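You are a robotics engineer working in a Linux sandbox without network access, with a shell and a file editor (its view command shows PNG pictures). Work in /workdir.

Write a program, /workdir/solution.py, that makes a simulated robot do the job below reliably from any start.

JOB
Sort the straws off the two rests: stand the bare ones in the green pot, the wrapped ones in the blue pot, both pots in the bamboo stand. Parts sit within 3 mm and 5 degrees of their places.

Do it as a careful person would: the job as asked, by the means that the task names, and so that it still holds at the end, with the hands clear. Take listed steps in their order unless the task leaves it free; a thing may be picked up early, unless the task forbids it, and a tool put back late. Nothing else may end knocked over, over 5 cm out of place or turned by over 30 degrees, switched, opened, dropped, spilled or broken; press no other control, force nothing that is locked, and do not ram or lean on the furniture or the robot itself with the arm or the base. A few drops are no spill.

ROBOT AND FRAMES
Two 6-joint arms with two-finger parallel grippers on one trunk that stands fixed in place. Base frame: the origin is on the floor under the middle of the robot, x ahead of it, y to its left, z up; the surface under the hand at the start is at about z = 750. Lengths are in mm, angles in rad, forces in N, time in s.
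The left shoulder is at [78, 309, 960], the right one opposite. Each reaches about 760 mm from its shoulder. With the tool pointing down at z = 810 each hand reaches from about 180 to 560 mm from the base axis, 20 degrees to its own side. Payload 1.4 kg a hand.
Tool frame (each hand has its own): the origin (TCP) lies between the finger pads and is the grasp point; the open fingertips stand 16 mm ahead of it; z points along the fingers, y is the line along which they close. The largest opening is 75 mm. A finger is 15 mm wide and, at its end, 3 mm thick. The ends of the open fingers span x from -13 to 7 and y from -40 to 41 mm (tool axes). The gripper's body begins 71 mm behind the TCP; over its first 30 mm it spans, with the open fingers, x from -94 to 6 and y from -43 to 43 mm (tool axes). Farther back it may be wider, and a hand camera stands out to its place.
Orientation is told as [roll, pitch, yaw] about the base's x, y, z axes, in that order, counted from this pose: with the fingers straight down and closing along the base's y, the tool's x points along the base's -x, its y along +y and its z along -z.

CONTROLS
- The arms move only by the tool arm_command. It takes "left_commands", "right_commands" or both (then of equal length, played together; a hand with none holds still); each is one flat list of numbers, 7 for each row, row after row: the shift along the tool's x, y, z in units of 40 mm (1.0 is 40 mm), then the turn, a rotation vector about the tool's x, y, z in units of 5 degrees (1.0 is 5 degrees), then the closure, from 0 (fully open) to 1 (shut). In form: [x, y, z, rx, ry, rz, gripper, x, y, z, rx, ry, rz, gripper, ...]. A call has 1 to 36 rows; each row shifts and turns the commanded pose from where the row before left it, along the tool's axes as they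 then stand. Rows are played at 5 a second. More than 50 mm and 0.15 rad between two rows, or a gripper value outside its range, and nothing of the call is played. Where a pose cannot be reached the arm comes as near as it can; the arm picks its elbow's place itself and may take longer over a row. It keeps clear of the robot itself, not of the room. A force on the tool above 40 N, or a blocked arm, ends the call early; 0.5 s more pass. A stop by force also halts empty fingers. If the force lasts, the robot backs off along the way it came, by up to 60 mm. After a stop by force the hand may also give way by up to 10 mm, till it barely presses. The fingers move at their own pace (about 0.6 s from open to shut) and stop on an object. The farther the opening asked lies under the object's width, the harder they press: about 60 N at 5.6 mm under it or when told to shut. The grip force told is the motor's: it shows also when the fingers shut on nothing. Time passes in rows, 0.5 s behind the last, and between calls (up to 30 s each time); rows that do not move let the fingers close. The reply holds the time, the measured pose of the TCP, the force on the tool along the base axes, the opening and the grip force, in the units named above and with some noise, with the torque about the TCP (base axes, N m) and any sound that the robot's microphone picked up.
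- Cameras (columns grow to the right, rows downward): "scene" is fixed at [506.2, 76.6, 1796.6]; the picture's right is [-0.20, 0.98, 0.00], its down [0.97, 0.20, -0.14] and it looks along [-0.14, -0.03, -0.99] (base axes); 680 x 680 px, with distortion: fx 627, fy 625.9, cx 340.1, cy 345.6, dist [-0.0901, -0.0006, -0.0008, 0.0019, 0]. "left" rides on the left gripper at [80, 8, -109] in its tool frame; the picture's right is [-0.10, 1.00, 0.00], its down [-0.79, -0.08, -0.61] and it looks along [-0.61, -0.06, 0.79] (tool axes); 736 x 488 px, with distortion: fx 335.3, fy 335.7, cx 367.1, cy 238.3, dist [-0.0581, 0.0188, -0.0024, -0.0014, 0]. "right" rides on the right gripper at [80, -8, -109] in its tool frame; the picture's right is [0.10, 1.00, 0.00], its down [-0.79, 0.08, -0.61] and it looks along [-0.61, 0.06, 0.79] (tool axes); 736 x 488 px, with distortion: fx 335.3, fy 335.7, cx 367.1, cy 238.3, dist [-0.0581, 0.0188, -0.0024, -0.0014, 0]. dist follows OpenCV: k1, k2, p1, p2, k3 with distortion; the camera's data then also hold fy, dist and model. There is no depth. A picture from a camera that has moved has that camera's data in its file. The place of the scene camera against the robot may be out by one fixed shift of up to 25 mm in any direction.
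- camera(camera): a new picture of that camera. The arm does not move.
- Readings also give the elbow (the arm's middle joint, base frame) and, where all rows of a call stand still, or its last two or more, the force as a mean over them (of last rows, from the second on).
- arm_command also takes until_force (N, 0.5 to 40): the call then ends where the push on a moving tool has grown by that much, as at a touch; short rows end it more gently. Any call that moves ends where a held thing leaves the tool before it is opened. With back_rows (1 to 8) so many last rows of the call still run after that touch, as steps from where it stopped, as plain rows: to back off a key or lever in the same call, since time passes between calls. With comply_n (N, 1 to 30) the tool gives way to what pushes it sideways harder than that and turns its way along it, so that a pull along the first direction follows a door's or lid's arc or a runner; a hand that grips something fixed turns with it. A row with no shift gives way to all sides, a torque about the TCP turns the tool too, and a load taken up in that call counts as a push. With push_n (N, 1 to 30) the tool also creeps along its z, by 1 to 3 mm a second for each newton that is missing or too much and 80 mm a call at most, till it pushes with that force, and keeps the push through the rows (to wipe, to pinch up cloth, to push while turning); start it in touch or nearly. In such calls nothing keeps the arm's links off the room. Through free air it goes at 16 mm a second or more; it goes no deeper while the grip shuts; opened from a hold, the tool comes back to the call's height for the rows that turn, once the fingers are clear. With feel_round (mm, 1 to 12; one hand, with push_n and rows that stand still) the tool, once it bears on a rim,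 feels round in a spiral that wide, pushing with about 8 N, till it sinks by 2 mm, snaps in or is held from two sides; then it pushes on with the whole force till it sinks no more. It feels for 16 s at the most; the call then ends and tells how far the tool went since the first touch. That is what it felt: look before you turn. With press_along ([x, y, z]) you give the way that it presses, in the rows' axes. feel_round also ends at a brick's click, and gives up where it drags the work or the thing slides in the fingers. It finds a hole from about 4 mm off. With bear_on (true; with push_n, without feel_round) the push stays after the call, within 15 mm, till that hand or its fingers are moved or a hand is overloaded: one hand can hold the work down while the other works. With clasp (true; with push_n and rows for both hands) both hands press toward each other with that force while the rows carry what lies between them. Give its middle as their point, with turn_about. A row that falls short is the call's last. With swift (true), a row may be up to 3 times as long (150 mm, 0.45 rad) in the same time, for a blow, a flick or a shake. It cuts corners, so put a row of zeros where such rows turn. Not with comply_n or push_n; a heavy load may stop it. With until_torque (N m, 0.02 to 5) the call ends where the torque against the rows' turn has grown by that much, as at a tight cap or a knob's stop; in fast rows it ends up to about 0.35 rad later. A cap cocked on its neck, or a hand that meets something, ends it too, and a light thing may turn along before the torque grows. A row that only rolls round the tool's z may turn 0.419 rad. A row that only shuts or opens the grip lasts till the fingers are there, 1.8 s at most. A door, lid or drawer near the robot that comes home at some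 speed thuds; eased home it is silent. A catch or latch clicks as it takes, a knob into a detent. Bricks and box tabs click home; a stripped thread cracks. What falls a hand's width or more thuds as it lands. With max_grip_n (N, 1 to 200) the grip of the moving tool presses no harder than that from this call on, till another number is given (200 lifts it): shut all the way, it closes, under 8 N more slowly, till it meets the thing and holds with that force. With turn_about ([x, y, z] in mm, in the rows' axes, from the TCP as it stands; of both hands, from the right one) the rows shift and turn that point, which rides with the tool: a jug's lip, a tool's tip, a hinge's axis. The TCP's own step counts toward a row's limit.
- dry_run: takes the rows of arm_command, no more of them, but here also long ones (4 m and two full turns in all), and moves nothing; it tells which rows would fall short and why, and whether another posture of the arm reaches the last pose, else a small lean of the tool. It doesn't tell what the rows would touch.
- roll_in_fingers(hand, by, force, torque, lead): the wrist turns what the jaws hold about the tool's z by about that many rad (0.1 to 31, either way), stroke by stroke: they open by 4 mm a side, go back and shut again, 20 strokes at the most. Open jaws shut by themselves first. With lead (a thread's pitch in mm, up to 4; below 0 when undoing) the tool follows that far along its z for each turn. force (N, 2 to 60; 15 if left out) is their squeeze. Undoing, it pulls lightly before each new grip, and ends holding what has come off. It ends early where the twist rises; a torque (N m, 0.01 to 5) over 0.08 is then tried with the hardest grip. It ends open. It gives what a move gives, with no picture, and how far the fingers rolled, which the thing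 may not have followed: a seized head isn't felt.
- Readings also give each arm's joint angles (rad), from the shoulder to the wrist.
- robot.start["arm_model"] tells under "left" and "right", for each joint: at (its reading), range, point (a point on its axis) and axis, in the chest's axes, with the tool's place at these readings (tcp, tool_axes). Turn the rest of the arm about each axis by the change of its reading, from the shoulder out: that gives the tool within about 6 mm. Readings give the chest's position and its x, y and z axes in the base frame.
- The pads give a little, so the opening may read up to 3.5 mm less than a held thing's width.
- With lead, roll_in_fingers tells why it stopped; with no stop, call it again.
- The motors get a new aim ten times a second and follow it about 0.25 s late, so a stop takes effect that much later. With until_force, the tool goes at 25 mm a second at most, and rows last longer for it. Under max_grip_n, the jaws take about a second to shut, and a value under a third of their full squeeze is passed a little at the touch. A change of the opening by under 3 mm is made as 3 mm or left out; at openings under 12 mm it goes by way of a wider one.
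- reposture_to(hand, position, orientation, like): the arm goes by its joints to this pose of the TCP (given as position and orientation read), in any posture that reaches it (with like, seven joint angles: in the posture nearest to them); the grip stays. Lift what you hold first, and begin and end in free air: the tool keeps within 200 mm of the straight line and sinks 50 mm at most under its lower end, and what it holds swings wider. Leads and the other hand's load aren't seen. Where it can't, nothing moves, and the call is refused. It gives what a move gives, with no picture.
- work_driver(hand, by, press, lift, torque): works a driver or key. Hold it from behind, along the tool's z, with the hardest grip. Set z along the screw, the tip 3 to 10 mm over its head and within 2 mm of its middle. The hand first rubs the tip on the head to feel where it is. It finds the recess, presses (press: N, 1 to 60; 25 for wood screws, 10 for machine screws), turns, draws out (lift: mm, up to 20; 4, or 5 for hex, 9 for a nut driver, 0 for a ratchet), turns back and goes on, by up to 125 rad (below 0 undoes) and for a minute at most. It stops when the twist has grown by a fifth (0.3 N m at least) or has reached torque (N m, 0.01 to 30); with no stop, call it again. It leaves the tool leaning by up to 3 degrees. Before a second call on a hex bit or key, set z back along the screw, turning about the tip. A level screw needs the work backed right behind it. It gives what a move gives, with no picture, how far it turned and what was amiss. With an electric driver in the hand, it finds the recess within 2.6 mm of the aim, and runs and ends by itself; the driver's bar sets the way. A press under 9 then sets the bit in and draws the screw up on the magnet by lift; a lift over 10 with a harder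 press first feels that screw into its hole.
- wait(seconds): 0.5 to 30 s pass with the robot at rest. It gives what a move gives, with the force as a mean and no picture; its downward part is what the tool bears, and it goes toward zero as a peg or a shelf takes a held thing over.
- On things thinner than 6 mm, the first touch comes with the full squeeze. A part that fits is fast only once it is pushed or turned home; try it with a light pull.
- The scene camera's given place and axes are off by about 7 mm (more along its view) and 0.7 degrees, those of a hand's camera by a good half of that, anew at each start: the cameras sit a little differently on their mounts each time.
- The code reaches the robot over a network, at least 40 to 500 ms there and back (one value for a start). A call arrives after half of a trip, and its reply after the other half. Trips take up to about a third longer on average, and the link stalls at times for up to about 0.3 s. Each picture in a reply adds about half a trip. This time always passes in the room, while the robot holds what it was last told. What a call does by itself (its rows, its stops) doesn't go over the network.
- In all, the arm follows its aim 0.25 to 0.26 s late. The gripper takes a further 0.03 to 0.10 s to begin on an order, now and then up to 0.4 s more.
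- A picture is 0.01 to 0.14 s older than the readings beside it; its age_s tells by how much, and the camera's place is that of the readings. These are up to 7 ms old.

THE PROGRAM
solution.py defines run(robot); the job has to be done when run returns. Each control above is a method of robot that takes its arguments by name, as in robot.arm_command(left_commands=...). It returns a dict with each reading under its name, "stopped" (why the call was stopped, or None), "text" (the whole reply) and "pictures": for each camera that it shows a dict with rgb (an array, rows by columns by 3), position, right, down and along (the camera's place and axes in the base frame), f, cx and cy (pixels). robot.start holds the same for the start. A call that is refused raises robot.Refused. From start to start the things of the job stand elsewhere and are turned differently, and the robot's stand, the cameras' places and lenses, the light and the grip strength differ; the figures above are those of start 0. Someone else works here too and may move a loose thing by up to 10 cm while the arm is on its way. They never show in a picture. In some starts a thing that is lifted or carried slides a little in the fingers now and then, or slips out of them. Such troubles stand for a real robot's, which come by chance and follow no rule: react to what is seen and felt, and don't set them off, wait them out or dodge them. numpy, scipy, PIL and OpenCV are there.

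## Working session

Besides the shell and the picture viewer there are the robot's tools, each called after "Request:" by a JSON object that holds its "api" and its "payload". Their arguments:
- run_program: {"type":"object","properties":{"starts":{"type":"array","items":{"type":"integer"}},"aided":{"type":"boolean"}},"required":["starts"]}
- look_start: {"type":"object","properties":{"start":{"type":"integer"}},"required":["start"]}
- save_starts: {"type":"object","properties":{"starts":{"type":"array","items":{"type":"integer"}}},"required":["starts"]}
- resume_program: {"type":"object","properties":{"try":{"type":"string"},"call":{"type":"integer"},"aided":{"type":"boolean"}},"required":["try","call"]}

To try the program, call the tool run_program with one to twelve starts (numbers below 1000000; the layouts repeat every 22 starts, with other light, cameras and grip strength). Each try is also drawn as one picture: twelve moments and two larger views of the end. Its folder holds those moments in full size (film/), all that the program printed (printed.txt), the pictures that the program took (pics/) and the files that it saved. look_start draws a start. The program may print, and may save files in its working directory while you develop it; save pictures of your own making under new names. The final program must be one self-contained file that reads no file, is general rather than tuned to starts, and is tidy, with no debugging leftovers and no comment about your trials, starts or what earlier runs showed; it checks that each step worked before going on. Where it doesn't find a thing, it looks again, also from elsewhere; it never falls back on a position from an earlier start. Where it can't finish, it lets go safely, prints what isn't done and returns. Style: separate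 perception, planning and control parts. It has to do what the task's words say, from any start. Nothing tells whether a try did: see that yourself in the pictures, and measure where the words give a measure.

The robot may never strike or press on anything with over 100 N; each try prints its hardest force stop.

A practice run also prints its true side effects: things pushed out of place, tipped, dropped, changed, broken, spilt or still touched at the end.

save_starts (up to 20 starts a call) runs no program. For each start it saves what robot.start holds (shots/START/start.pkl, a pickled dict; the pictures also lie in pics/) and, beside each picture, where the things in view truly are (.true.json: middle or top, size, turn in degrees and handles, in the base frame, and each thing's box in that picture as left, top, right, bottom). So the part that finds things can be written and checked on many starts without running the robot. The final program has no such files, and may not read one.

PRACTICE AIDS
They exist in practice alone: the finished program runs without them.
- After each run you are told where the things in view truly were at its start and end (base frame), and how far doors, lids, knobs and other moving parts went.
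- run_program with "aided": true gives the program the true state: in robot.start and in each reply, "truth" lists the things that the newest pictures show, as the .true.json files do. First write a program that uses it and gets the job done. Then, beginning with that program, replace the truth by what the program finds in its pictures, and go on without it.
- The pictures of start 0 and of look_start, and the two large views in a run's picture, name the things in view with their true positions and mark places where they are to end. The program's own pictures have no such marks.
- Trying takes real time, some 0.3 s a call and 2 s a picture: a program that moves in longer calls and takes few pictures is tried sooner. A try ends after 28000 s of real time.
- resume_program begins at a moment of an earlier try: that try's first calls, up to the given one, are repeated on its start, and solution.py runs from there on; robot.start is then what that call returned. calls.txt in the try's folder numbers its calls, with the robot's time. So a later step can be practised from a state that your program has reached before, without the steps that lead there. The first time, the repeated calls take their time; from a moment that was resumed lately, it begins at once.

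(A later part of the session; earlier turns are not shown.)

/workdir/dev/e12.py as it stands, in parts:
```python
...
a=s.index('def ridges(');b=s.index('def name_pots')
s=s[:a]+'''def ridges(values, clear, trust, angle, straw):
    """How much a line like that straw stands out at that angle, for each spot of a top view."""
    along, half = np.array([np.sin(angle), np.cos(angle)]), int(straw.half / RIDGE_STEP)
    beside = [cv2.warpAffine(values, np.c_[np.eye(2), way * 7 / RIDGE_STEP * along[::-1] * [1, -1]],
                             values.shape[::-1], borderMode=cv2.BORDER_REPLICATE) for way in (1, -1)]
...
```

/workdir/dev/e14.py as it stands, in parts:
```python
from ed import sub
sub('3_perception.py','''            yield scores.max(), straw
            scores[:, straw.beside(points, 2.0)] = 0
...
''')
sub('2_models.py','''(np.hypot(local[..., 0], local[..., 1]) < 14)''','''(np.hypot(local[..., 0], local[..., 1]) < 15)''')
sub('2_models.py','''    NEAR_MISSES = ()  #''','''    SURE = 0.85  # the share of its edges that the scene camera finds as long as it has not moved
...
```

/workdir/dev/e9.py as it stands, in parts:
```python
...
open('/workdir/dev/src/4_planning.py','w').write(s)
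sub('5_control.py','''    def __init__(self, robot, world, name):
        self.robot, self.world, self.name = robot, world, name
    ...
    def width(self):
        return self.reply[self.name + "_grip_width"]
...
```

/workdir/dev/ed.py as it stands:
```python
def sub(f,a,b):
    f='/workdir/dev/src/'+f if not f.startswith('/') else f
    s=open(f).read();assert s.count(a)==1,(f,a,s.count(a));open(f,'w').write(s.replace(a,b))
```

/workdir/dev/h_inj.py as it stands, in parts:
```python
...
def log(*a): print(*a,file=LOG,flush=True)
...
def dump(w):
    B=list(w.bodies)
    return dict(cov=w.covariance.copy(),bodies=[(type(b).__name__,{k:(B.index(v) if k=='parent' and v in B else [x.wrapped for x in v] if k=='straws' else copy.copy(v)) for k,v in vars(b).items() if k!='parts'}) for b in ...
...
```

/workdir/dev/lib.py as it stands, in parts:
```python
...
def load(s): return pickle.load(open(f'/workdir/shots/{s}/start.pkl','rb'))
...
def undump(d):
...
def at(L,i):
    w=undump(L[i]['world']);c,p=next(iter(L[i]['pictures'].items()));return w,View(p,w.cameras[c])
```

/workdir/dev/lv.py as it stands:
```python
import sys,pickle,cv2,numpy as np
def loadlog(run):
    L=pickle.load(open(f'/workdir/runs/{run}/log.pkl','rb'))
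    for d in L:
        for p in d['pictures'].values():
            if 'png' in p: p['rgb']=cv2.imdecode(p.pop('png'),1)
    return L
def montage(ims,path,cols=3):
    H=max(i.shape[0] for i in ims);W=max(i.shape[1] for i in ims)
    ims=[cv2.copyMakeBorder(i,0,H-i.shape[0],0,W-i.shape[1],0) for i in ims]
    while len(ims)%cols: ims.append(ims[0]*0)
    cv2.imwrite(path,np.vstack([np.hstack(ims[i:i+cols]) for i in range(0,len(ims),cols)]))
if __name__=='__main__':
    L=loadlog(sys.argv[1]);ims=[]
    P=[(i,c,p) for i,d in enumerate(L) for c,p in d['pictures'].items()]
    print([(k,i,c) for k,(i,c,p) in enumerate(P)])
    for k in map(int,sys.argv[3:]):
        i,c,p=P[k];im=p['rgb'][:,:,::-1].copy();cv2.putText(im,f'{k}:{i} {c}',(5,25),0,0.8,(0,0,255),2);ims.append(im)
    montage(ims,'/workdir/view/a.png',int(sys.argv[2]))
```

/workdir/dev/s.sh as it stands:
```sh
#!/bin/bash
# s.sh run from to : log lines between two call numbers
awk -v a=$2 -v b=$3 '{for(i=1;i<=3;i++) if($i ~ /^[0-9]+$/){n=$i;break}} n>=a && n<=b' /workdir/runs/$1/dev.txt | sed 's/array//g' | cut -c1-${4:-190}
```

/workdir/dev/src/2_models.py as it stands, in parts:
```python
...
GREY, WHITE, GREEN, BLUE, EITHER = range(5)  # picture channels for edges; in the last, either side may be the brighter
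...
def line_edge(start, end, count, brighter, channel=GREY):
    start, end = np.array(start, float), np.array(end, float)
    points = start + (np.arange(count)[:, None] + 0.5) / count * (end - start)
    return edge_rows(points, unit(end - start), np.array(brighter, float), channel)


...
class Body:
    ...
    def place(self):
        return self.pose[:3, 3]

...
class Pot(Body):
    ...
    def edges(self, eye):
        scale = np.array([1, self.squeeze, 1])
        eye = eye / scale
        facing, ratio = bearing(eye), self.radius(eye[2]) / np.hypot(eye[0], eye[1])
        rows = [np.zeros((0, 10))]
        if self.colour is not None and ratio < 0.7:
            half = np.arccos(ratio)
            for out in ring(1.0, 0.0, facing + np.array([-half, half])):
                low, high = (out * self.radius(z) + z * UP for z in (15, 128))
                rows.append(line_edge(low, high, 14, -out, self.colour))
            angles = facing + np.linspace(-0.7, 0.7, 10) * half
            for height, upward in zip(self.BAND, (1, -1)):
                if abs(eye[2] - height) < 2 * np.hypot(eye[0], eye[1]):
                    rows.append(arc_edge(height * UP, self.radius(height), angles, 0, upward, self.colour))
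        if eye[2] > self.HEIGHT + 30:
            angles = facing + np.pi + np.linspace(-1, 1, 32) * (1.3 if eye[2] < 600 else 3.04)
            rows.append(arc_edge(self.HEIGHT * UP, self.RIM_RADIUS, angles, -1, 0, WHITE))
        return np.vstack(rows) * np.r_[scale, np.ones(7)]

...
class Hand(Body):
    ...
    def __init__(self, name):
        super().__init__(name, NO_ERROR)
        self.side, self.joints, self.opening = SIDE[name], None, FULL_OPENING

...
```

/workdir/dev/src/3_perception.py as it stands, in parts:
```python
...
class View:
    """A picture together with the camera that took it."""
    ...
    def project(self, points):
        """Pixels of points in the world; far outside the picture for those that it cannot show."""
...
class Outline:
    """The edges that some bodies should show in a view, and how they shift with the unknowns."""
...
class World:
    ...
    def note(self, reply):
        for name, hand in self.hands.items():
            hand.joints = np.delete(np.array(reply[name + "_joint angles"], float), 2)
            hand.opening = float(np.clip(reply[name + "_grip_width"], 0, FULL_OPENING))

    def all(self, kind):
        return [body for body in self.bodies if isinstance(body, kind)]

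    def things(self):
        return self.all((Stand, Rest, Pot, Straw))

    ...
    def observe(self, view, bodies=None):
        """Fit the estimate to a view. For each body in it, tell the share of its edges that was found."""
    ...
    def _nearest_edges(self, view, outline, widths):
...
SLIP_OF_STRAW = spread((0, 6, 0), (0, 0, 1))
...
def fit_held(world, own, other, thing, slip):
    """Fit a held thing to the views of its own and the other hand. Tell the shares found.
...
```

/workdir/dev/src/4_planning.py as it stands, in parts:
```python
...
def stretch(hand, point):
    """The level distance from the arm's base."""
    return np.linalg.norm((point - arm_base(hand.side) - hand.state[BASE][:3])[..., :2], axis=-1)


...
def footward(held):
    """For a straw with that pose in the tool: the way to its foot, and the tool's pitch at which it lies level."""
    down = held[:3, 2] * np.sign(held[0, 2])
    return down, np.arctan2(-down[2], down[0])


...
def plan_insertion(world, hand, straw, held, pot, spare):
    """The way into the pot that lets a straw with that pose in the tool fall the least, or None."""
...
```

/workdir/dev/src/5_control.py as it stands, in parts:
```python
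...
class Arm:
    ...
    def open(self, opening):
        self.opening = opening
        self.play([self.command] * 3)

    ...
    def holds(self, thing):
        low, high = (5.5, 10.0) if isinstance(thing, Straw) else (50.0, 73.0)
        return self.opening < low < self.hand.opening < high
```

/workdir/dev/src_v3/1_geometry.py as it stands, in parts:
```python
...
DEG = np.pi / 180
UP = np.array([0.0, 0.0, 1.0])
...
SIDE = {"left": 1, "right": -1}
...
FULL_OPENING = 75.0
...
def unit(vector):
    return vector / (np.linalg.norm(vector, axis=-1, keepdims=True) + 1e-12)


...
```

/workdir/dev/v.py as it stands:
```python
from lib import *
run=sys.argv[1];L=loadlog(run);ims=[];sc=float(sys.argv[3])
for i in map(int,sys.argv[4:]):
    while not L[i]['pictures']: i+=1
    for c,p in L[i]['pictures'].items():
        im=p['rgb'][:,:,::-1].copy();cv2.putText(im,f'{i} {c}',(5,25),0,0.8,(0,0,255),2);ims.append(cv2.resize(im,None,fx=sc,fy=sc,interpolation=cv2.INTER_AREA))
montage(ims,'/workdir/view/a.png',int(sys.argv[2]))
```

```bash
cd /workdir/dev; for r in 66 68 71 77; do echo "=== $r"; grep -v "^  [0-9]* \(left\|right\) \|cand .* 0\.[0-9] \|shut" ../runs/011_start$r/dev.txt | sed 's/array//g; s/  */ /g' | cut -c1-120 | tr '\n' ';' | sed 's/ straw drop / /g; s/ t=[0-9]*//g'; echo; done
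```

```text
=== 66
 found stand [460.7 10.6 750. ]; found rest [440.2 252.7 750. ]; found rest [ 481.5 -274.5 750. ]; found pot [651.2 63.8 750. ]; found pot [595.8 -72.5 750. ];SORT 33 left bare 38;SORT 49 left bare 38;INJECT shift 65 green pot [ 9. -39. 0.];SORT 64 left bare 38;TROUBLE 75 the green pot is not where it was;RECOVER 75;STOCK 75; found green pot [583.9 -63.4 750. ]; cand False 1.0 [212. 64.]; stock 10 {False: 0, True: 0};SORT 87 left bare 38;SORT 102 right bare 38;INJECT drop 115 [517.6, -294.4, 903.4]; # 115 None ['heard: thud'];TROUBLE 116 the right arm stopped: injected slip;RECOVER 116;STOCK 117; cand True 1.2 [ 476. -268.]; cand False 12.1 [ 416. -290.]; stray 125 bare straw [ 429.4 -282. 776. ] True true-est [-8.4 -4. -1. ] tilt 89/90.0; cand False 1.4 [ 424. -276.]; stock 8 {False: 0, True: 0};SORT 125 right bare 38;SORT 141 right bare 38;TROUBLE 157 a bare straw is out of reach;RECOVER 157;STOCK 157; cand False 1.1 [ 464. -278.]; stock 6 {False: 0, True: 0};TROUBLE 160 a bare straw is out of reach;RECOVER 160;STOCK 160; cand False 1.0 [ 420. -280.]; stock 6 {False: 0, True: 0};TROUBLE 161 a bare straw is out of reach;RECOVER 161;RECOVER 161;STOCK 161; cand False 1.0 [ 420. -280.]; stock 6 {False: 0, True: 0};SORT 162 right wrapped 44;SORT 181 right wrapped 44;INJECT shift 198 rest [ 16. -13. 0.];SORT 197 right wrapped 56;TROUBLE 201 the rest is not where it was;RECOVER 201;STOCK 201; found rest [ 468.9 -266.4 750. ]; stock 4 {False: 0, True: 0};SORT 204 right wrapped 56;SORT 222 left wrapped 38;INJECT drop 232 [501.5, 307.7, 844.0];TROUBLE 233 the left arm stopped: injected slip;RECOVER 233;STOCK 234; stock 3 {False: 0, True: 0};SORT 237 left wrapped 38;SORT 253 left wrapped 38;STOCK 268; cand False 1.2 [460. 158.]; stock 1 {False: 0, True: 0};SORT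 271 right bare 38;STOCK 287; stock 0 {False: 0, True: 0};POT 290 green pot right [451. -40.7 758. ]; placed [ 0. -0.7 0.3];INJECT shift 325 blue pot [ 28. -34. 0.];POT 324 blue pot left [451. 84. 758.];TROUBLE 330 the blue pot is not where it was;RECOVER 330;STOCK 330; found blue pot [639. 72.1 750. ]; cand False 1.7 [ 574. -152.]; stock 0 {False: 0, True: 0};POT 333 blue pot left [450.9 84. 758. ]; placed [-0.4 -0.2 0.3];STOCK 362; stock 0 {False: 0, True: 0};RECOVER 365;cpu 142 calls 365;
=== 68
 found stand [382.2 -33.6 750. ]; found rest [ 464.5 -341.9 750. ]; found rest [388.3 236.2 750. ]; found pot [553.3 -93.8 750. ]; found pot [608.3 32.7 750. ];SORT 33 left bare 38;SORT 49 left bare 38;INJECT shift 65 rest [ 4. -32. 0.];SORT 64 left bare 38;TROUBLE 67 the rest is not where it was;RECOVER 67;STOCK 67; found rest [391.4 236.6 750. ]; stock 10 {False: 0, True: 0};SORT 70 left bare 38;SORT 88 left bare 38;INJECT drop 97 [454.6, 155.7, 896.2]; # 97 None ['heard: thud'];TROUBLE 98 the left arm stopped: injected slip;RECOVER 98;STOCK 99; cand False 8.8 [408. 166.]; stray 107 bare straw [362.5 162.8 775.4] True true-est [11.5 4.2 -0.4] tilt 88/90.0; cand False 3.6 [200. 164.]; stray 110 bare straw [238. 163.3 772.7] False true-est [136. 3.7 2.3] tilt 88/79.2; cand False 1.4 [382. 194.]; stock 9 {False: 0, True: 0};SORT 110 left bare 38;INJECT shift 127 green pot [26. 40. 0.];SORT 126 right bare 38;TROUBLE 138 the green pot is not where it was;RECOVER 138;STOCK 138; found green pot [553.7 -97. 750. ]; cand False 1.6 [200. 166.]; stock 8 {False: 0, True: 0};SORT 150 right bare 38;SORT 165 right bare 38;STOCK 182; stock 5 {False: 0, True: 0};SORT 185 right wrapped 44;INJECT drop 195 [539.3, -438.1, 842.4];TROUBLE 196 the right arm stopped: injected slip;RECOVER 196;STOCK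 197; cand True 9.6 [ 434. -420.]; stray 205 wrapped straw [ 436.8 -414.9 775.9] True true-est [17.2 5.9 0.1] tilt 90/90.0; stock 5 {False: 0, True: 0};SORT 205 right wrapped 50;SORT 222 right wrapped 44;SORT 240 right wrapped 56;SORT 256 left wrapped 38;SORT 273 left wrapped 38;STOCK 289; stock 0 {False: 0, True: 0};POT 292 green pot right [379.9 -98.1 758. ]; placed [ 0. -1.4 0.1];INJECT shift 328 blue pot [ 14. -18. 0.];POT 327 blue pot left [380.7 26.7 758. ];TROUBLE 333 the blue pot is not where it was;RECOVER 333;STOCK 333; found blue pot [612.2 27.6 750. ]; stock 0 {False: 0, True: 0};POT 336 blue pot left [380.8 26.3 758. ]; placed [1.7 1. 0.5];STOCK 369;TROUBLE 390 the blue pot cannot be found;RECOVER 390;STOCK 390;TROUBLE 409 the blue pot cannot be found;RECOVER 409;STOCK 409; found blue pot [383.1 26.9 757.7]; stock 0 {False: 0, True: 0};STOCK 414;TROUBLE 434 the blue pot cannot be found;RECOVER 434;cpu 127 calls 434;
=== 71
 found stand [484.9 -22.2 750. ]; found rest [534.4 254.8 750. ]; found rest [ 484.4 -337.1 750. ]; found pot [637.6 -69.6 750. ]; found pot [701.5 61.3 750. ];SORT 33 right bare 38;SORT 50 right bare 38;SORT 70 right bare 38;SORT 85 left bare 56;INJECT shift 102 rest [-26. -36. 0.];SORT 101 left bare 50;TROUBLE 104 the rest is not where it was;RECOVER 104;STOCK 104; found rest [534.1 244.8 750. ]; stock 8 {False: 0, True: 0};SORT 107 left bare 50;INJECT drop 117 [636.1, 183.4, 876.5];TROUBLE 118 the left arm stopped: injected slip;RECOVER 118;STOCK 118; cand False 7.0 [682. 166.]; stray 126 bare straw [662.1 178.3 766.9] False true-est [ 5.9 0.7 -12.9] tilt 71/82.3; cand False 2.1 [568. 186.]; stock 8 {False: 0, True: 0};SORT 135 left bare 50;SORT 150 left bare 50 relay;TROUBLE 171 the green pot is out of reach;RECOVER 171;STOCK 171; cand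 False 1.4 [786. 160.]; stock 6 {False: 0, True: 0};SORT 174 left bare 56;STOCK 190; stock 5 {False: 0, True: 0};INJECT shift 194 blue pot [46. 42. 0.];SORT 193 left wrapped 68;TROUBLE 197 the blue pot is not where it was;RECOVER 197;STOCK 197; found blue pot [705.6 50.9 750. ]; stock 5 {False: 0, True: 0};SORT 200 left wrapped 68;SORT 217 left wrapped 68;TROUBLE 225 the grasp of a wrapped straw failed;RECOVER 225;STOCK 227; cand True 9.7 [528. 200.]; stray 235 wrapped straw [528.1 202.1 775.9] True true-est [ 7.9 4.9 -1.9] tilt 88/89.9; stock 4 {False: 0, True: 0};SORT 235 left wrapped 56 relay;TROUBLE 243 the grasp of a wrapped straw failed;RECOVER 243;STOCK 245; cand False 1.3 [684. 166.]; stock 4 {False: 0, True: 0};SORT 248 left wrapped 62 relay;TROUBLE 259 the grasp of a wrapped straw failed;RECOVER 259;RECOVER 263;STOCK 263; stock 4 {False: 0, True: 0};SORT 264 right wrapped 50;SORT 281 right wrapped 50;INJECT drop 294 [628.8, -377.1, 889.8];TROUBLE 295 the right arm stopped: injected slip;RECOVER 295;STOCK 296; cand True 13.5 [ 546. -394.]; stray 304 wrapped straw [ 543.7 -380.2 775.7] True true-est [ 6.3 6.2 -0.7] tilt 82/82.0; stock 3 {False: 0, True: 0};SORT 304 right wrapped 56;SORT 320 right wrapped 50;SORT 339 left wrapped 62;TROUBLE 347 the grasp of a wrapped straw failed;RECOVER 347;STOCK 349; cand False 1.0 [512. 204.]; stock 1 {False: 0, True: 0};SORT 352 left wrapped 62;TROUBLE 359 the grasp of a wrapped straw failed;RECOVER 359;STOCK 361; cand False 2.0 [690. 164.]; stock 1 {False: 0, True: 0};SORT 364 left wrapped 74;TROUBLE 371 the grasp of a wrapped straw failed;RECOVER 371;RECOVER 375;STOCK 375; cand False 2.5 [718. 162.]; stock 1 {False: 0, True: 0};POT 376 green pot right [487.3 -98.4 758. ]; placed [ 0.7 -0. 0.2];INJECT shift 410 blue pot [ -3.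 -22. 0.];POT 409 blue pot left [488.1 26.2 758. ];TROUBLE 413 the blue pot is not where it was;RECOVER 413;STOCK 413; found blue pot [705.4 48.2 750. ]; stock 1 {False: 0, True: 0};POT 416 blue pot left [488. 25.8 758. ]; placed [-0.2 1. 0.3];STOCK 451; stock 1 {False: 0, True: 0};SORT 454 left wrapped 50 relay;STOCK 470; stock 0 {False: 0, True: 0};STOCK 473; stock 0 {False: 0, True: 0};RECOVER 474;cpu 185 calls 474;
=== 77
 found stand [490.8 -30.2 750. ]; found rest [ 560.8 -269. 750. ]; found rest [512.4 255. 750. ]; found pot [714.3 -93. 750. ]; found pot [618.9 56.1 750. ];POT 33 green pot right [683.1 -60. 750. ]; placed [-0.4 -0.1 0.4];SORT 62 left bare 50;SORT 80 left bare 50;SORT 95 left bare 50;SORT 110 left bare 56;SORT 126 right bare 62 relay;INJECT drop 136 [585.9, -251.6, 826.4];TROUBLE 137 the right arm stopped: injected slip;RECOVER 137;STOCK 138; cand False 1.2 [454. 576.]; stock 8 {False: 0, True: 0};SORT 141 right bare 62 relay;INJECT shift 159 green pot [-26. -16. 0.];SORT 158 right bare 62;TROUBLE 161 the green pot is not where it was;RECOVER 161;STOCK 161; found green pot [684. -60.3 750. ]; cand False 1.0 [732. 444.]; stock 8 {False: 0, True: 0};SORT 164 right bare 68 relay;SORT 179 right bare 62;INJECT shift 195 rest [-25. 2. 0.];SORT 194 right bare 68 relay;TROUBLE 197 the rest is not where it was;RECOVER 197;STOCK 197; found rest [ 563.2 -277.1 750. ]; cand False 1.6 [550. -22.]; stock 7 {False: 0, True: 0};SORT 200 right bare 68 relay;INJECT drop 210 [588.6, -224.1, 879.2]; # 210 None ['heard: thud'];TROUBLE 211 the right arm stopped: injected slip;RECOVER 211;STOCK 212; cand False 1.1 [430. 272.]; stock 7 {False: 0, True: 0};SORT 215 right bare 80;SORT 231 right bare 62;TROUBLE 247 the green pot is out of reach;RECOVER 247;STOCK 247; cand False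 1.3 [796. 410.]; stock 6 {False: 0, True: 0};SORT 250 right bare 62;TROUBLE 268 the green pot is out of reach;RECOVER 268;STOCK 268; cand False 1.3 [666. 434.]; stock 6 {False: 0, True: 0};SORT 271 right bare 62;STOCK 287; cand False 1.0 [616. 374.]; stock 6 {False: 0, True: 0};SORT 290 right bare 56;STOCK 306; stock 5 {False: 0, True: 0};SORT 309 left wrapped 62;TROUBLE 326 the blue pot is out of reach;RECOVER 326;STOCK 326; cand False 1.7 [448. 298.]; stock 5 {False: 0, True: 0};SORT 329 left wrapped 44;SORT 345 left wrapped 62;SORT 360 right wrapped 62 relay;SORT 375 right wrapped 62;SORT 390 right wrapped 62 relay;SORT 404 right wrapped 62;SORT 419 right wrapped 62 relay;SORT 432 right wrapped 62;STOCK 447; cand False 1.1 [868. 518.]; stock 0 {False: 0, True: 0};INJECT shift 451 green pot [-10. -33. 0.];POT 450 green pot right [492.6 -98.1 758. ];TROUBLE 454 the green pot is not where it was;RECOVER 454;STOCK 454; found green pot [684.2 -68.5 750. ]; cand False 1.5 [ 880. -210.]; stock 0 {False: 0, True: 0};POT 457 green pot right [492.6 -98. 758. ]; placed [-0.5 -0.6 0.3];POT 490 blue pot left [494.3 26.7 758. ]; placed [-1. 0.9 0.2];STOCK 523; cand False 1.1 [670. 434.]; stock 0 {False: 0, True: 0};RECOVER 526;cpu 192 calls 526;
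```

```bash
cd /workdir/dev; ./s.sh 011_start71 107 262 150 | grep -v cand; python v.py 011_start71 3 0.7 118 135 171 219 227 238 245 252 263
```

```text
SORT 107 left bare straw drop 50  t=39
  110 left bare_straw=0.96 rest=1.00 true-est [12.5  4.8 -0.5] tilt 90/90.0
  shut 114 6.6 8.3
INJECT drop 117 [636.1, 183.4, 876.5]
TROUBLE 118 the left arm stopped: injected slip
RECOVER 118
STOCK 118
  stray 126 bare straw [662.1 178.3 766.9] False true-est [  5.9   0.7 -12.9] tilt 71/82.3
  130 right *bare_straw=0.26 green_pot=0.91 bare_straw=0.00 lean 20.2 true-est [  14.8   21.5 -213.8] tilt 17/6.5 true-est [ 6.8  5.7 -0.2] tilt 0/0.0
  133 right *bare_straw=0.57 green_pot=0.96 bare_straw=0.00 lean 18.5 true-est [  6.7  18.6 -59.6] tilt 21/3.8 true-est [ 6.8  5.7 -0.2] tilt 0/0.0
SORT 135 left bare straw drop 50  t=58
  137 left bare_straw=0.95 rest=0.88 true-est [ 4.3  4.6 -0.6] tilt 90/90.0
  shut 141 6.3 11.5
  145 right *bare_straw=0.91 green_pot=0.90 lean 19.6 true-est [ 8.3  6.5 -1.1] tilt 6/6.0 true-est [ 6.5  5.6 -0.2] tilt 0/0.0
  148 right *bare_straw=0.57 green_pot=0.91 lean 13.8 true-est [1.5 8.8 2.1] tilt 6/0.7 true-est [ 6.4  5.4 -0.2] tilt 0/0.0
SORT 150 left bare straw drop 50 relay t=64
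  152 left bare_straw=0.94 rest=1.00 true-est [ 5.7  4.7 -0.5] tilt 90/90.0
  shut 158 5.9 11.8
  162 right *bare_straw=1.00 green_pot=0.85 lean 25.2 true-est [8.7 6.2 0.4] tilt 0/0.5 true-est [ 6.4  5.5 -0.2] tilt 0/0.0
  164 left rest=0.92 *bare_straw=0.88 lean 24.5 true-est [6.8 4.6 0.6] tilt 89/88.7
TROUBLE 171 the green pot is out of reach
RECOVER 171
STOCK 171
SORT 174 left bare straw drop 56  t=71
  177 left rest=0.94 bare_straw=0.95 true-est [ 9.8  4.  -0.8] tilt 90/90.0
  shut 181 6.6 11.8
  185 right *bare_straw=0.95 green_pot=0.90 lean 20.4 true-est [8.5 5.5 5.1] tilt 0/0.3 true-est [ 6.7  5.3 -0.2] tilt 0/0.0
  188 right *bare_straw=0.79 green_pot=0.87 lean 19.8 true-est [5.7 6.2 5.1] tilt 0/0.6 true-est [ 6.8  5.2 -0.2] tilt 0/0.0
STOCK 190
INJECT shift 194 blue pot [46. 42.  0.]
SORT 193 left wrapped straw drop 68  t=79
  196 left blue_pot=0.19 wrapped_straw=1.00 rest=0.94 true-est [ 4.4  4.6 -0.6] tilt 90/89.9
TROUBLE 197 the blue pot is not where it was
RECOVER 197
STOCK 197
  found blue pot [705.6  50.9 750. ]
SORT 200 left wrapped straw drop 68  t=86
  203 left wrapped_straw=1.00 rest=0.94 true-est [ 4.5  4.5 -0.6] tilt 90/89.9
  shut 208 6.6 40.4
  212 right *wrapped_straw=0.67 blue_pot=0.90 lean 20.0 true-est [ 7.7  6.1 -0.3] tilt 0/0.3 true-est [ 6.5  4.9 -0.2] tilt 0/0.0
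  215 right *wrapped_straw=0.89 blue_pot=0.92 lean 19.9 true-est [6.9 5.5 1.5] tilt 1/0.5 true-est [ 6.5  4.9 -0.2] tilt 0/0.0
SORT 217 left wrapped straw drop 68  t=88
  219 left wrapped_straw=1.00 rest=1.00 true-est [ 2.6  5.  -0.8] tilt 90/89.9
  shut 225 14.2 8.8
TROUBLE 225 the grasp of a wrapped straw failed
RECOVER 225
STOCK 227
  stray 235 wrapped straw [528.1 202.1 775.9] True true-est [ 7.9  4.9 -1.9] tilt 88/89.9
SORT 235 left wrapped straw drop 56 relay t=98
  238 left 
  shut 243 13.9 5.5
TROUBLE 243 the grasp of a wrapped straw failed
RECOVER 243
STOCK 245
SORT 248 left wrapped straw drop 62 relay t=106
  251 left 
  shut 259 13.5 10.8
TROUBLE 259 the grasp of a wrapped straw failed
RECOVER 259
cpu 185 calls 474
```

View /workdir/view/a.png

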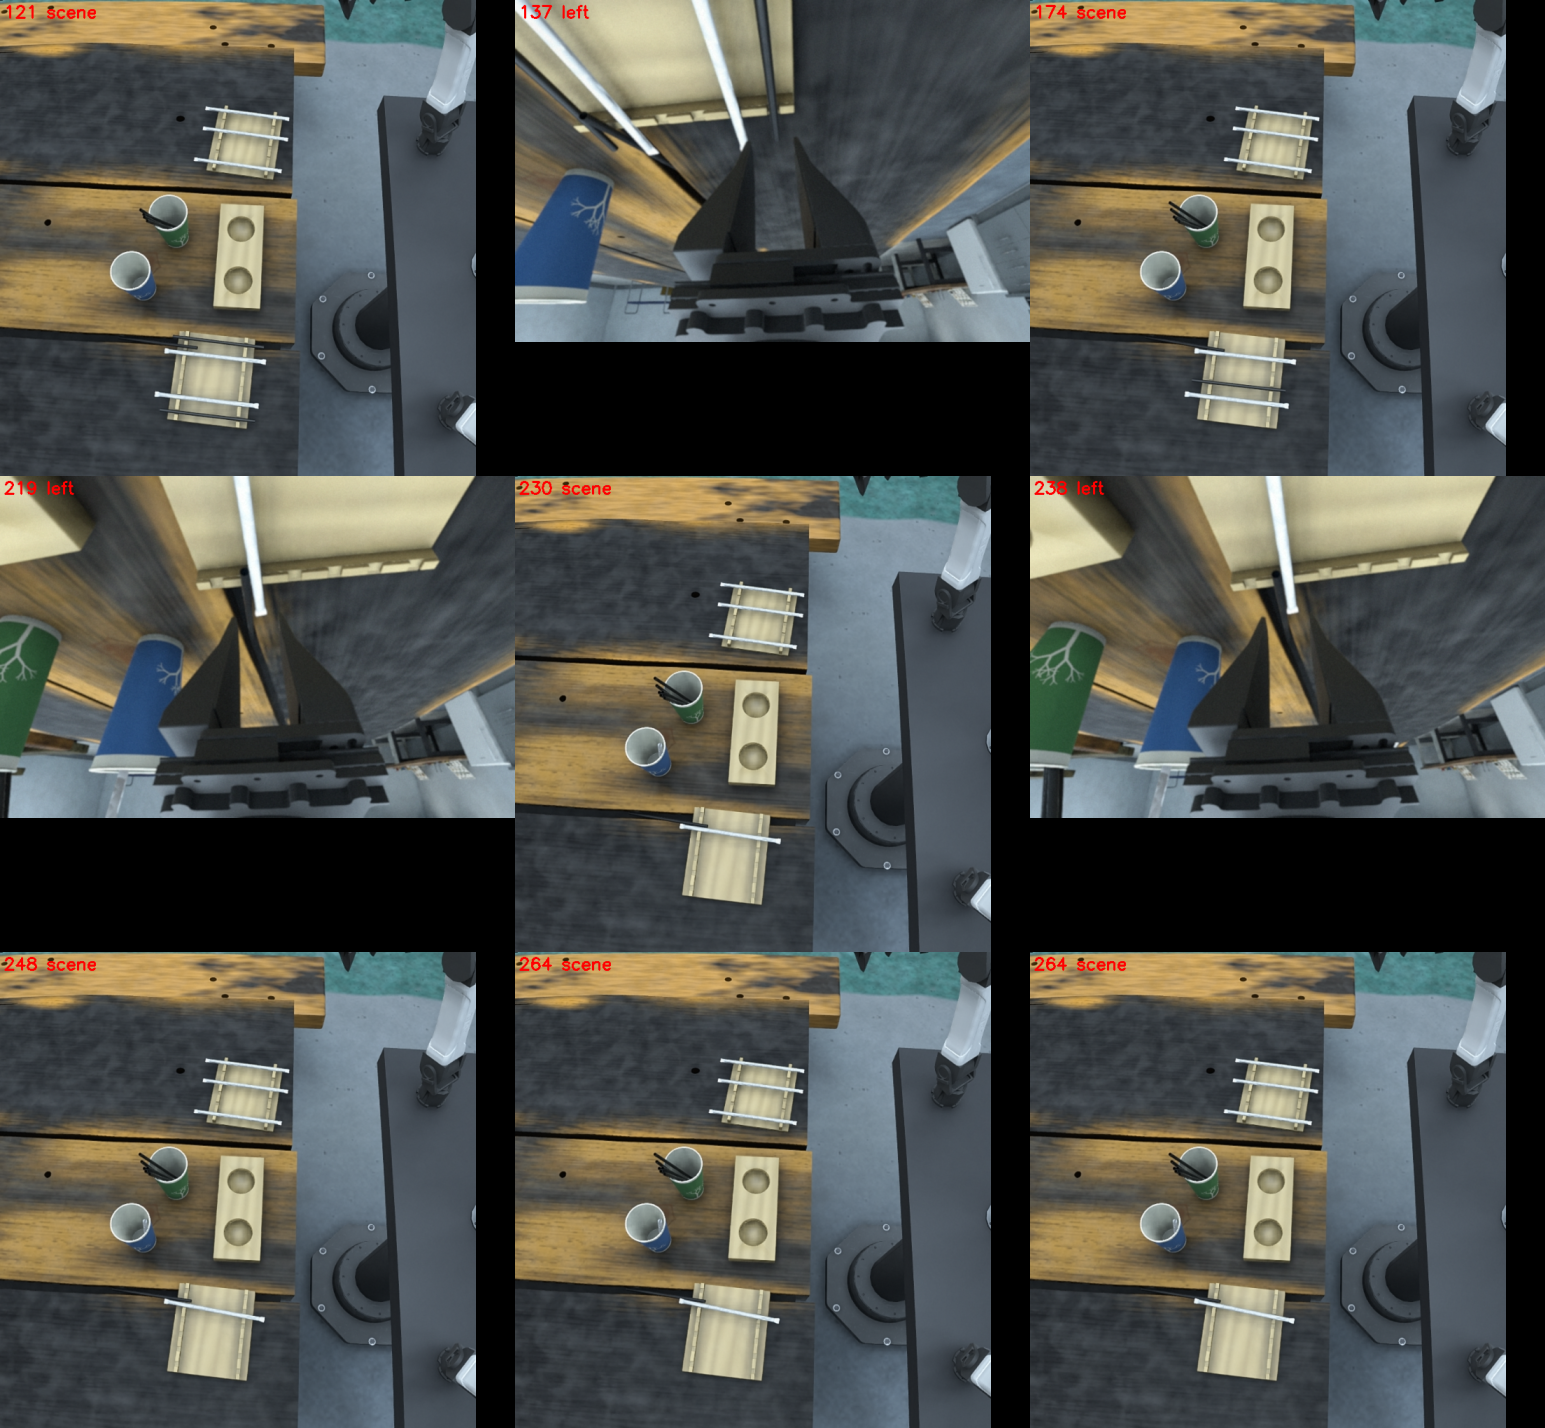

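```bash
cd /workdir/dev; python - <<'E'
import pickle,numpy as np,os,re
for run in ('011_start66','011_start68','011_start71','011_start77'):
    L=pickle.load(open(f'/workdir/runs/{run}/log.pkl','rb'))
    for l in open(f'/workdir/runs/{run}/dev.txt'):
        if l.startswith('INJECT drop'):
            i=int(l.split()[2]);h=[k for k in L[i]['args'] if 'commands' in k][0].split('_')[0]
            print(run,i,[(d[h+'_grip_width'],d[h+'_finger_force']) for d in L[i-3:i+5] if not d['pictures']])
W=[]
for run in sorted(os.listdir('/workdir/runs')):
    if not run.startswith('010'): continue
    L=pickle.load(open(f'/workdir/runs/{run}/log.pkl','rb'));R=[]
    for d in L:
        for h in('left','right'):
            c=d['args'].get(h+'_commands')
            if c and 0.9<c[-1]<0.95: R.append((d[h+'_grip_width'],d[h+'_finger_force']))
    print(run,len(R),np.percentile(R,[0,5,50,95,100],axis=0).T.round(1).tolist())
E
grep -n "shut\|max_grip" /workdir/dev/e*.py | head -20
```

```text
011_start66 115 [(6.5, 6.0), (6.5, 5.4), (6.5, 5.8), (22.4, 0.0), (4.8, 0.1), (26.5, 0.1), (26.5, 0.0), (26.5, 0.1)]
011_start66 232 [(7.1, 10.4), (7.1, 10.3), (7.1, 10.0), (23.1, 0.1), (3.7, 0.1), (26.9, 0.1), (26.9, 0.0), (26.9, 0.1)]
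011_start68 97 [(6.4, 8.8), (6.4, 8.3), (6.4, 8.7), (22.3, 0.1), (4.8, 0.1), (26.9, 0.1), (26.9, 0.1), (26.9, 0.1)]
011_start68 195 [(6.9, 9.9), (6.9, 10.1), (6.9, 10.1), (23.0, 0.0), (3.9, 0.1), (26.9, 0.0), (26.9, 0.2), (26.9, 0.0)]
011_start71 117 [(6.6, 8.3), (6.6, 8.9), (6.6, 9.2), (22.4, 0.0), (5.9, 0.1), (5.9, 0.0), (5.9, 0.1)]
011_start71 294 [(6.3, 41.7), (6.3, 41.8), (6.3, 41.5), (22.4, 0.1), (5.3, 0.1), (27.4, 0.0), (27.4, 0.0), (27.4, 0.1)]
011_start77 136 [(6.5, 9.8), (6.5, 9.9), (6.5, 9.9), (22.3, 0.2), (5.0, 0.0), (27.0, 0.0), (27.0, 0.0), (27.0, 0.1)]
011_start77 210 [(6.5, 9.8), (6.5, 9.6), (6.5, 10.0), (22.5, 0.0), (4.3, 0.0), (27.3, 0.1), (27.3, 0.1), (27.3, 0.0)]
010_start49 56 [[6.5, 6.5, 6.5, 7.2, 7.2], [5.4, 5.6, 8.6, 42.6, 43.3]]
010_start50 63 [[6.3, 6.3, 6.6, 7.3, 7.3], [5.0, 5.4, 7.9, 39.7, 40.3]]
010_start51 61 [[6.3, 6.3, 6.3, 7.0, 7.0], [6.6, 7.4, 9.5, 43.5, 44.3]]
010_start54 94 [[6.3, 6.3, 6.5, 7.2, 7.3], [5.1, 6.6, 8.8, 37.9, 39.0]]
010_start55 62 [[6.1, 6.1, 6.5, 7.0, 7.0], [8.0, 8.4, 9.9, 31.7, 32.8]]
010_start57 86 [[6.0, 6.3, 6.5, 7.3, 7.3], [5.2, 5.9, 9.8, 46.1, 46.6]]
010_start61 61 [[6.0, 6.0, 6.3, 7.2, 7.2], [6.1, 6.5, 9.5, 43.2, 43.4]]
010_start64 49 [[6.1, 6.1, 6.4, 7.0, 7.0], [5.3, 6.1, 12.4, 40.8, 41.0]]
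/workdir/dev/e1.py:13:        r=b.go('lowshut',left=([460,258,820],pose(0,-20),1),right=([500,-268,820],pose(-10,-20),1))
/workdir/dev/e9.py:100:    def shut(self, opening, force):
/workdir/dev/e9.py:102:        self.play([self.command] * 5, max_grip_n=force)
```

```bash
cd /workdir/dev; cat > t25.py <<'E'
from lib import *
import os
R=[];ims=[]
for run in sorted(os.listdir('/workdir/runs')):
    if run<'009': continue
    L=pickle.load(open(f'/workdir/runs/{run}/log.pkl','rb'))
    for i,d in enumerate(L):
        if 'scene' in d['pictures'] and 'world' in d and i>33: R.append((run,i,d['world'],d['pictures']['scene']))
pickle.dump(R,open('scenes.pkl','wb'));print(len(R))
E
python t25.py; cat > t26.py <<'E'
from lib import *
R=pickle.load(open('scenes.pkl','rb'));S=[];ims=[]
for run,i,d,p in R:
    w=undump(d);p=dict(p);p['rgb']=cv2.imdecode(p.pop('png'),1);v=View(p,w.cameras['scene'])
    st=[t for t in w.all((Stand,Rest,Pot)) if not isinstance(t.parent,Hand)]
    sh=w.observe(v,st)
    for t in w.all(Pot):
        if t in sh:
            S.append((sh[t],len(t.straws),t.colour,t.place[2]>754))
            if sh[t]<0.66:
                print(run,i,t.name,len(t.straws),'%.2f'%sh[t],end='; ')
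                if len(ims)<16 and (not ims or last!=(run,t.name)):
                    last=(run,t.name);c=v.project(t.place+100*UP).round().astype(int);k=5
                    raw=cv2.resize(p['rgb'][c[1]-50:c[1]+50,c[0]-50:c[0]+50,::-1],None,fx=4,fy=4,interpolation=cv2.INTER_CUBIC)
                    o=Outline(w,v,[t]);dd,f=w._nearest_edges(v,o,np.full(len(o.pixels),3.))
                    for q,g in zip(o.pixels,f&(abs(dd)<1.3)): cv2.circle(raw,tuple(((q-c+50.375)*4).astype(int)),2,(0,255,0) if g else (0,0,255),-1)
                    cv2.putText(raw,f'{run[4:]} {i}',(5,20),0,0.6,(0,0,255),2);ims.append(raw)
S=np.array(S,float);print()
for c in (GREEN,BLUE):
    for full in (0,1):
        m=(S[:,2]==c)&((S[:,1]>2)==full);print(c,full,m.sum(),np.percentile(S[m,0],[0,5,25,50,75]))
montage(ims,'/workdir/view/a.png',4)
E
python t26.py
```

```text
165
010_start50 397 blue pot 5 0.66; 010_start61 125 blue pot 0 0.57; 010_start61 178 blue pot 0 0.58; 010_start61 280 blue pot 5 0.52; 010_start61 351 blue pot 5 0.52; 010_start61 354 blue pot 5 0.52; 010_start64 172 blue pot 0 0.65; 010_start64 253 blue pot 5 0.63; 011_start66 75 green pot 2 0.16; 011_start66 78 green pot 2 0.17; 011_start66 330 blue pot 5 0.06; 011_start66 333 blue pot 5 0.06; 011_start68 141 green pot 4 0.16; 011_start68 333 blue pot 5 0.17; 011_start68 336 blue pot 5 0.17; 011_start68 372 blue pot 5 0.53; 011_start68 391 blue pot 5 0.55; 011_start68 410 blue pot 5 0.55; 011_start68 416 blue pot 5 0.55; 011_start71 197 blue pot 0 0.22; 011_start71 200 blue pot 0 0.20; 011_start71 413 blue pot 4 0.09; 011_start71 416 blue pot 4 0.08; 011_start77 161 green pot 4 0.17; 011_start77 164 green pot 4 0.17; 011_start77 454 green pot 8 0.00; 011_start77 457 green pot 8 0.12; 
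2 0 4 [0.16 0.16 0.17 0.58 1.  ]
2 1 160 [0.   0.72 0.88 0.94 0.97]
3 0 81 [0.2  0.65 0.8  0.9  0.98]
3 1 81 [0.06 0.17 0.73 0.88 0.94]
```

View /workdir/view/a.png

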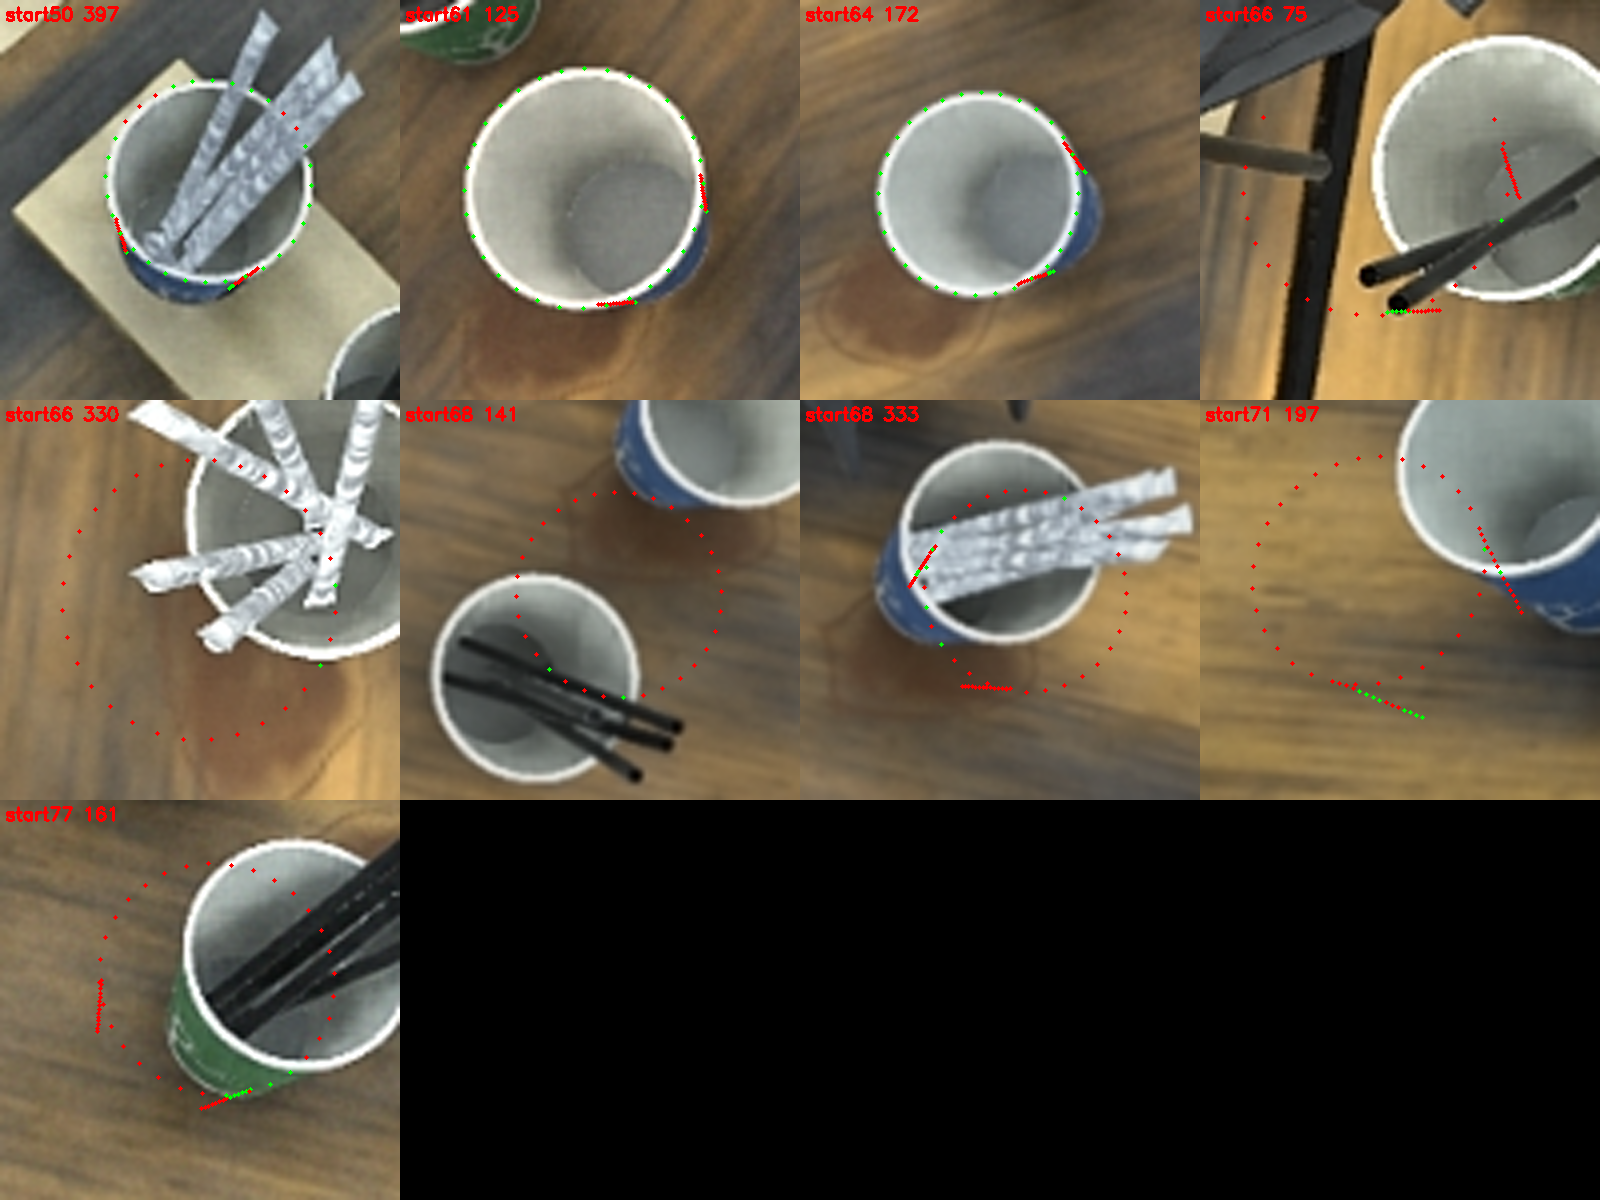

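```bash
cd /workdir/dev; python - <<'E'
from ed import sub
sub('2_models.py','''            half = np.arccos(ratio)
''','''            half, count = np.arccos(ratio), min(int(18 * np.hypot(*unit(eye)[:2])), 14)
''')
sub('2_models.py',"line_edge(low, high, 14, -out, self.colour)","line_edge(low, high, count, -out, self.colour)")
sub('2_models.py',"self.side, self.joints, self.opening = SIDE[name], None, FULL_OPENING","self.side, self.joints, self.opening, self.grip = SIDE[name], None, FULL_OPENING, 0.0")
sub('3_perception.py','''            hand.opening = float(np.clip(reply[name + "_grip_width"], 0, FULL_OPENING))
''','''            hand.opening = float(np.clip(reply[name + "_grip_width"], 0, FULL_OPENING))
            hand.grip = reply[name + "_finger_force"]
''')
sub('5_control.py','''        low, high = (5.5, 10.0) if isinstance(thing, Straw) else (50.0, 73.0)
        return self.opening < low < self.hand.opening < high
''','''        """Whether the fingers press on something of that thing's width."""
        low, high = (4.5, 10.0) if isinstance(thing, Straw) else (50.0, 73.0)
        return self.hand.grip > 1 and self.opening < self.hand.opening and low < self.hand.opening < high
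''')
E
python t26.py | tail -4; cat > t27.py <<'E'
from lib import *
import os,re
for run in sorted(os.listdir('/workdir/runs')):
    if run<'010': continue
    T=[int(l.split()[1]) for l in open(f'/workdir/runs/{run}/dev.txt') if 'pot is out of reach' in l]
    if not T: continue
    L=loadlog(run)
    for t in T:
        i=max(k for k in range(t) if L[k]['pictures'] and L[k+1]['pictures']);j=max(k for k in range(t) if 'max_grip_n' in L[k]['args'])
        if i<j: i=max(k for k in range(t) if L[k]['pictures']);w,v=at(L,i);tag='at once'
        else:
            w,v=at(L,i);tag='regard'
        s=next(x for x in w.things() if isinstance(x.parent,Hand));h=s.parent;l0=footward(s.state)[1]/DEG
        if tag=='regard':
            c2,p2=next(iter(L[i+1]['pictures'].items()));fit_held(w,v,View(p2,w.cameras[c2]),s,SLIP_OF_STRAW)
        pot=next(p for p in w.all(Pot) if p.colour==(BLUE if s.wrapped else GREEN))
        print(run,t,tag,'lean %.1f->%.1f'%(l0,footward(s.state)[1]/DEG),'stretch %.0f'%stretch(h,pot.place),'stub %.0f'%(s.half-np.linalg.norm(s.state[:3,3])),end=' | ')
        S0=SLANTS
        for sl in S0+((12,0),(12,8),(18,-14),(18,-5),(18,5),(24,-10),(24,0),(30,-10)):
            SLANTS=(sl,);way=plan_insertion(w,h,s,s.state,pot,0);print(sl,way and way.drop,end=' ')
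        SLANTS=S0;print()
    del L
E
python t27.py
```

```text
2 0 4 [0.07 0.08 0.12 0.57 1.  ]
2 1 160 [0.   0.82 0.89 0.93 0.95]
3 0 81 [0.12 0.89 0.93 0.95 0.98]
3 1 81 [0.06 0.13 0.83 0.9  0.93]
010_start49 97 regard lean 19.9->26.7 stretch 690 stub 19 | (6, -5) None (0, 0) None (12, -10) None (0, 9) None (-4, 18) None (12, 0) None (12, 8) None (18, -14) None (18, -5) None (18, 5) None (24, -10) None (24, 0) None (30, -10) None 
011_start71 171 regard lean 25.2->25.2 stretch 691 stub 19 | (6, -5) None (0, 0) None (12, -10) None (0, 9) None (-4, 18) None (12, 0) None (12, 8) None (18, -14) None (18, -5) None (18, 5) None (24, -10) None (24, 0) None (30, -10) None 
011_start77 247 regard lean 19.9->25.9 stretch 678 stub 44 | (6, -5) None (0, 0) None (12, -10) None (0, 9) None (-4, 18) None (12, 0) None (12, 8) None (18, -14) None (18, -5) None (18, 5) None (24, -10) None (24, 0) None (30, -10) None 
011_start77 268 regard lean 20.0->26.2 stretch 677 stub 45 | (6, -5) None (0, 0) None (12, -10) None (0, 9) None (-4, 18) None (12, 0) None (12, 8) None (18, -14) None (18, -5) None (18, 5) None (24, -10) None (24, 0) None (30, -10) None 
011_start77 326 regard lean 14.9->21.5 stretch 610 stub 30 | (6, -5) None (0, 0) None (12, -10) None (0, 9) None (-4, 18) None (12, 0) None (12, 8) None (18, -14) None (18, -5) None (18, 5) None (24, -10) None (24, 0) None (30, -10) None 
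```

```bash
cd /workdir/dev; cat > t28.py <<'E'
from lib import *
import os,re
for run in sorted(os.listdir('/workdir/runs')):
    if run<sys.argv[1]: continue
    lines=open(f'/workdir/runs/{run}/dev.txt').read().split('\n');L=pickle.load(open(f'/workdir/runs/{run}/log.pkl','rb'));out=[]
    for l in lines:
        m=re.match(r'\s+(\d+) (left|right) .*lean (-?[\d.]+)',l)
        if not m: continue
        i=int(m[1]);k=i-1 if L[i-1]['pictures'] else i
        w=undump(L[k]['world']);s=next(x for x in w.things() if isinstance(x.parent,Hand));l0=footward(s.state)[1]/DEG
        d=float(m[3])-l0;first=any('max_grip_n' in L[j]['args'] for j in range(k-4,k))
        if abs(d)>2.2: out.append('%d%s %s%s %.0f%+.1f st%.0f'%(i,'F' if first else '',s.parent.name[0],s.name[0],l0,d,s.half-np.linalg.norm(s.state[:3,3])))
    print(run,'; '.join(out))
E
python t28.py 009
```

```text
009_start23 44F lb -0+3.1 st18
009_start28 125F lb 15+10.1 st21; 147 lb 20+3.0 st21; 286F rw 20+5.0 st24
009_start33 419 rw 20-2.3 st29
009_start35 
009_start39 63F rb 5+2.4 st20; 399F rw 15-3.0 st29
009_start42 206F lw 10+3.2 st23
010_start49 91F lb 20+7.0 st19
010_start50 240F rw 10+4.9 st25; 308F rw 35+2.8 st29
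010_start51 257 lw -0+8.6 st29
010_start54 104F lb 25-3.5 st21; 277F lw 15-2.5 st29
010_start55 281F rw 20+52.9 st28
010_start57 89F lb 20-2.6 st21; 283F rw 20-2.4 st28
010_start61 46F rb 5+2.3 st20; 173 lb 9-3.6 st27; 207F rw 10+5.2 st23
010_start64 
011_start66 152F rb 10-5.7 st20
011_start68 177F rb 10+2.4 st19
011_start71 96F lb 20+3.9 st20; 148 lb 20-5.8 st21
011_start77 124 lb 20+4.0 st21; 241F rb 20+6.0 st43; 261F rb 20+6.2 st45; 320F lw 15+6.6 st30
```

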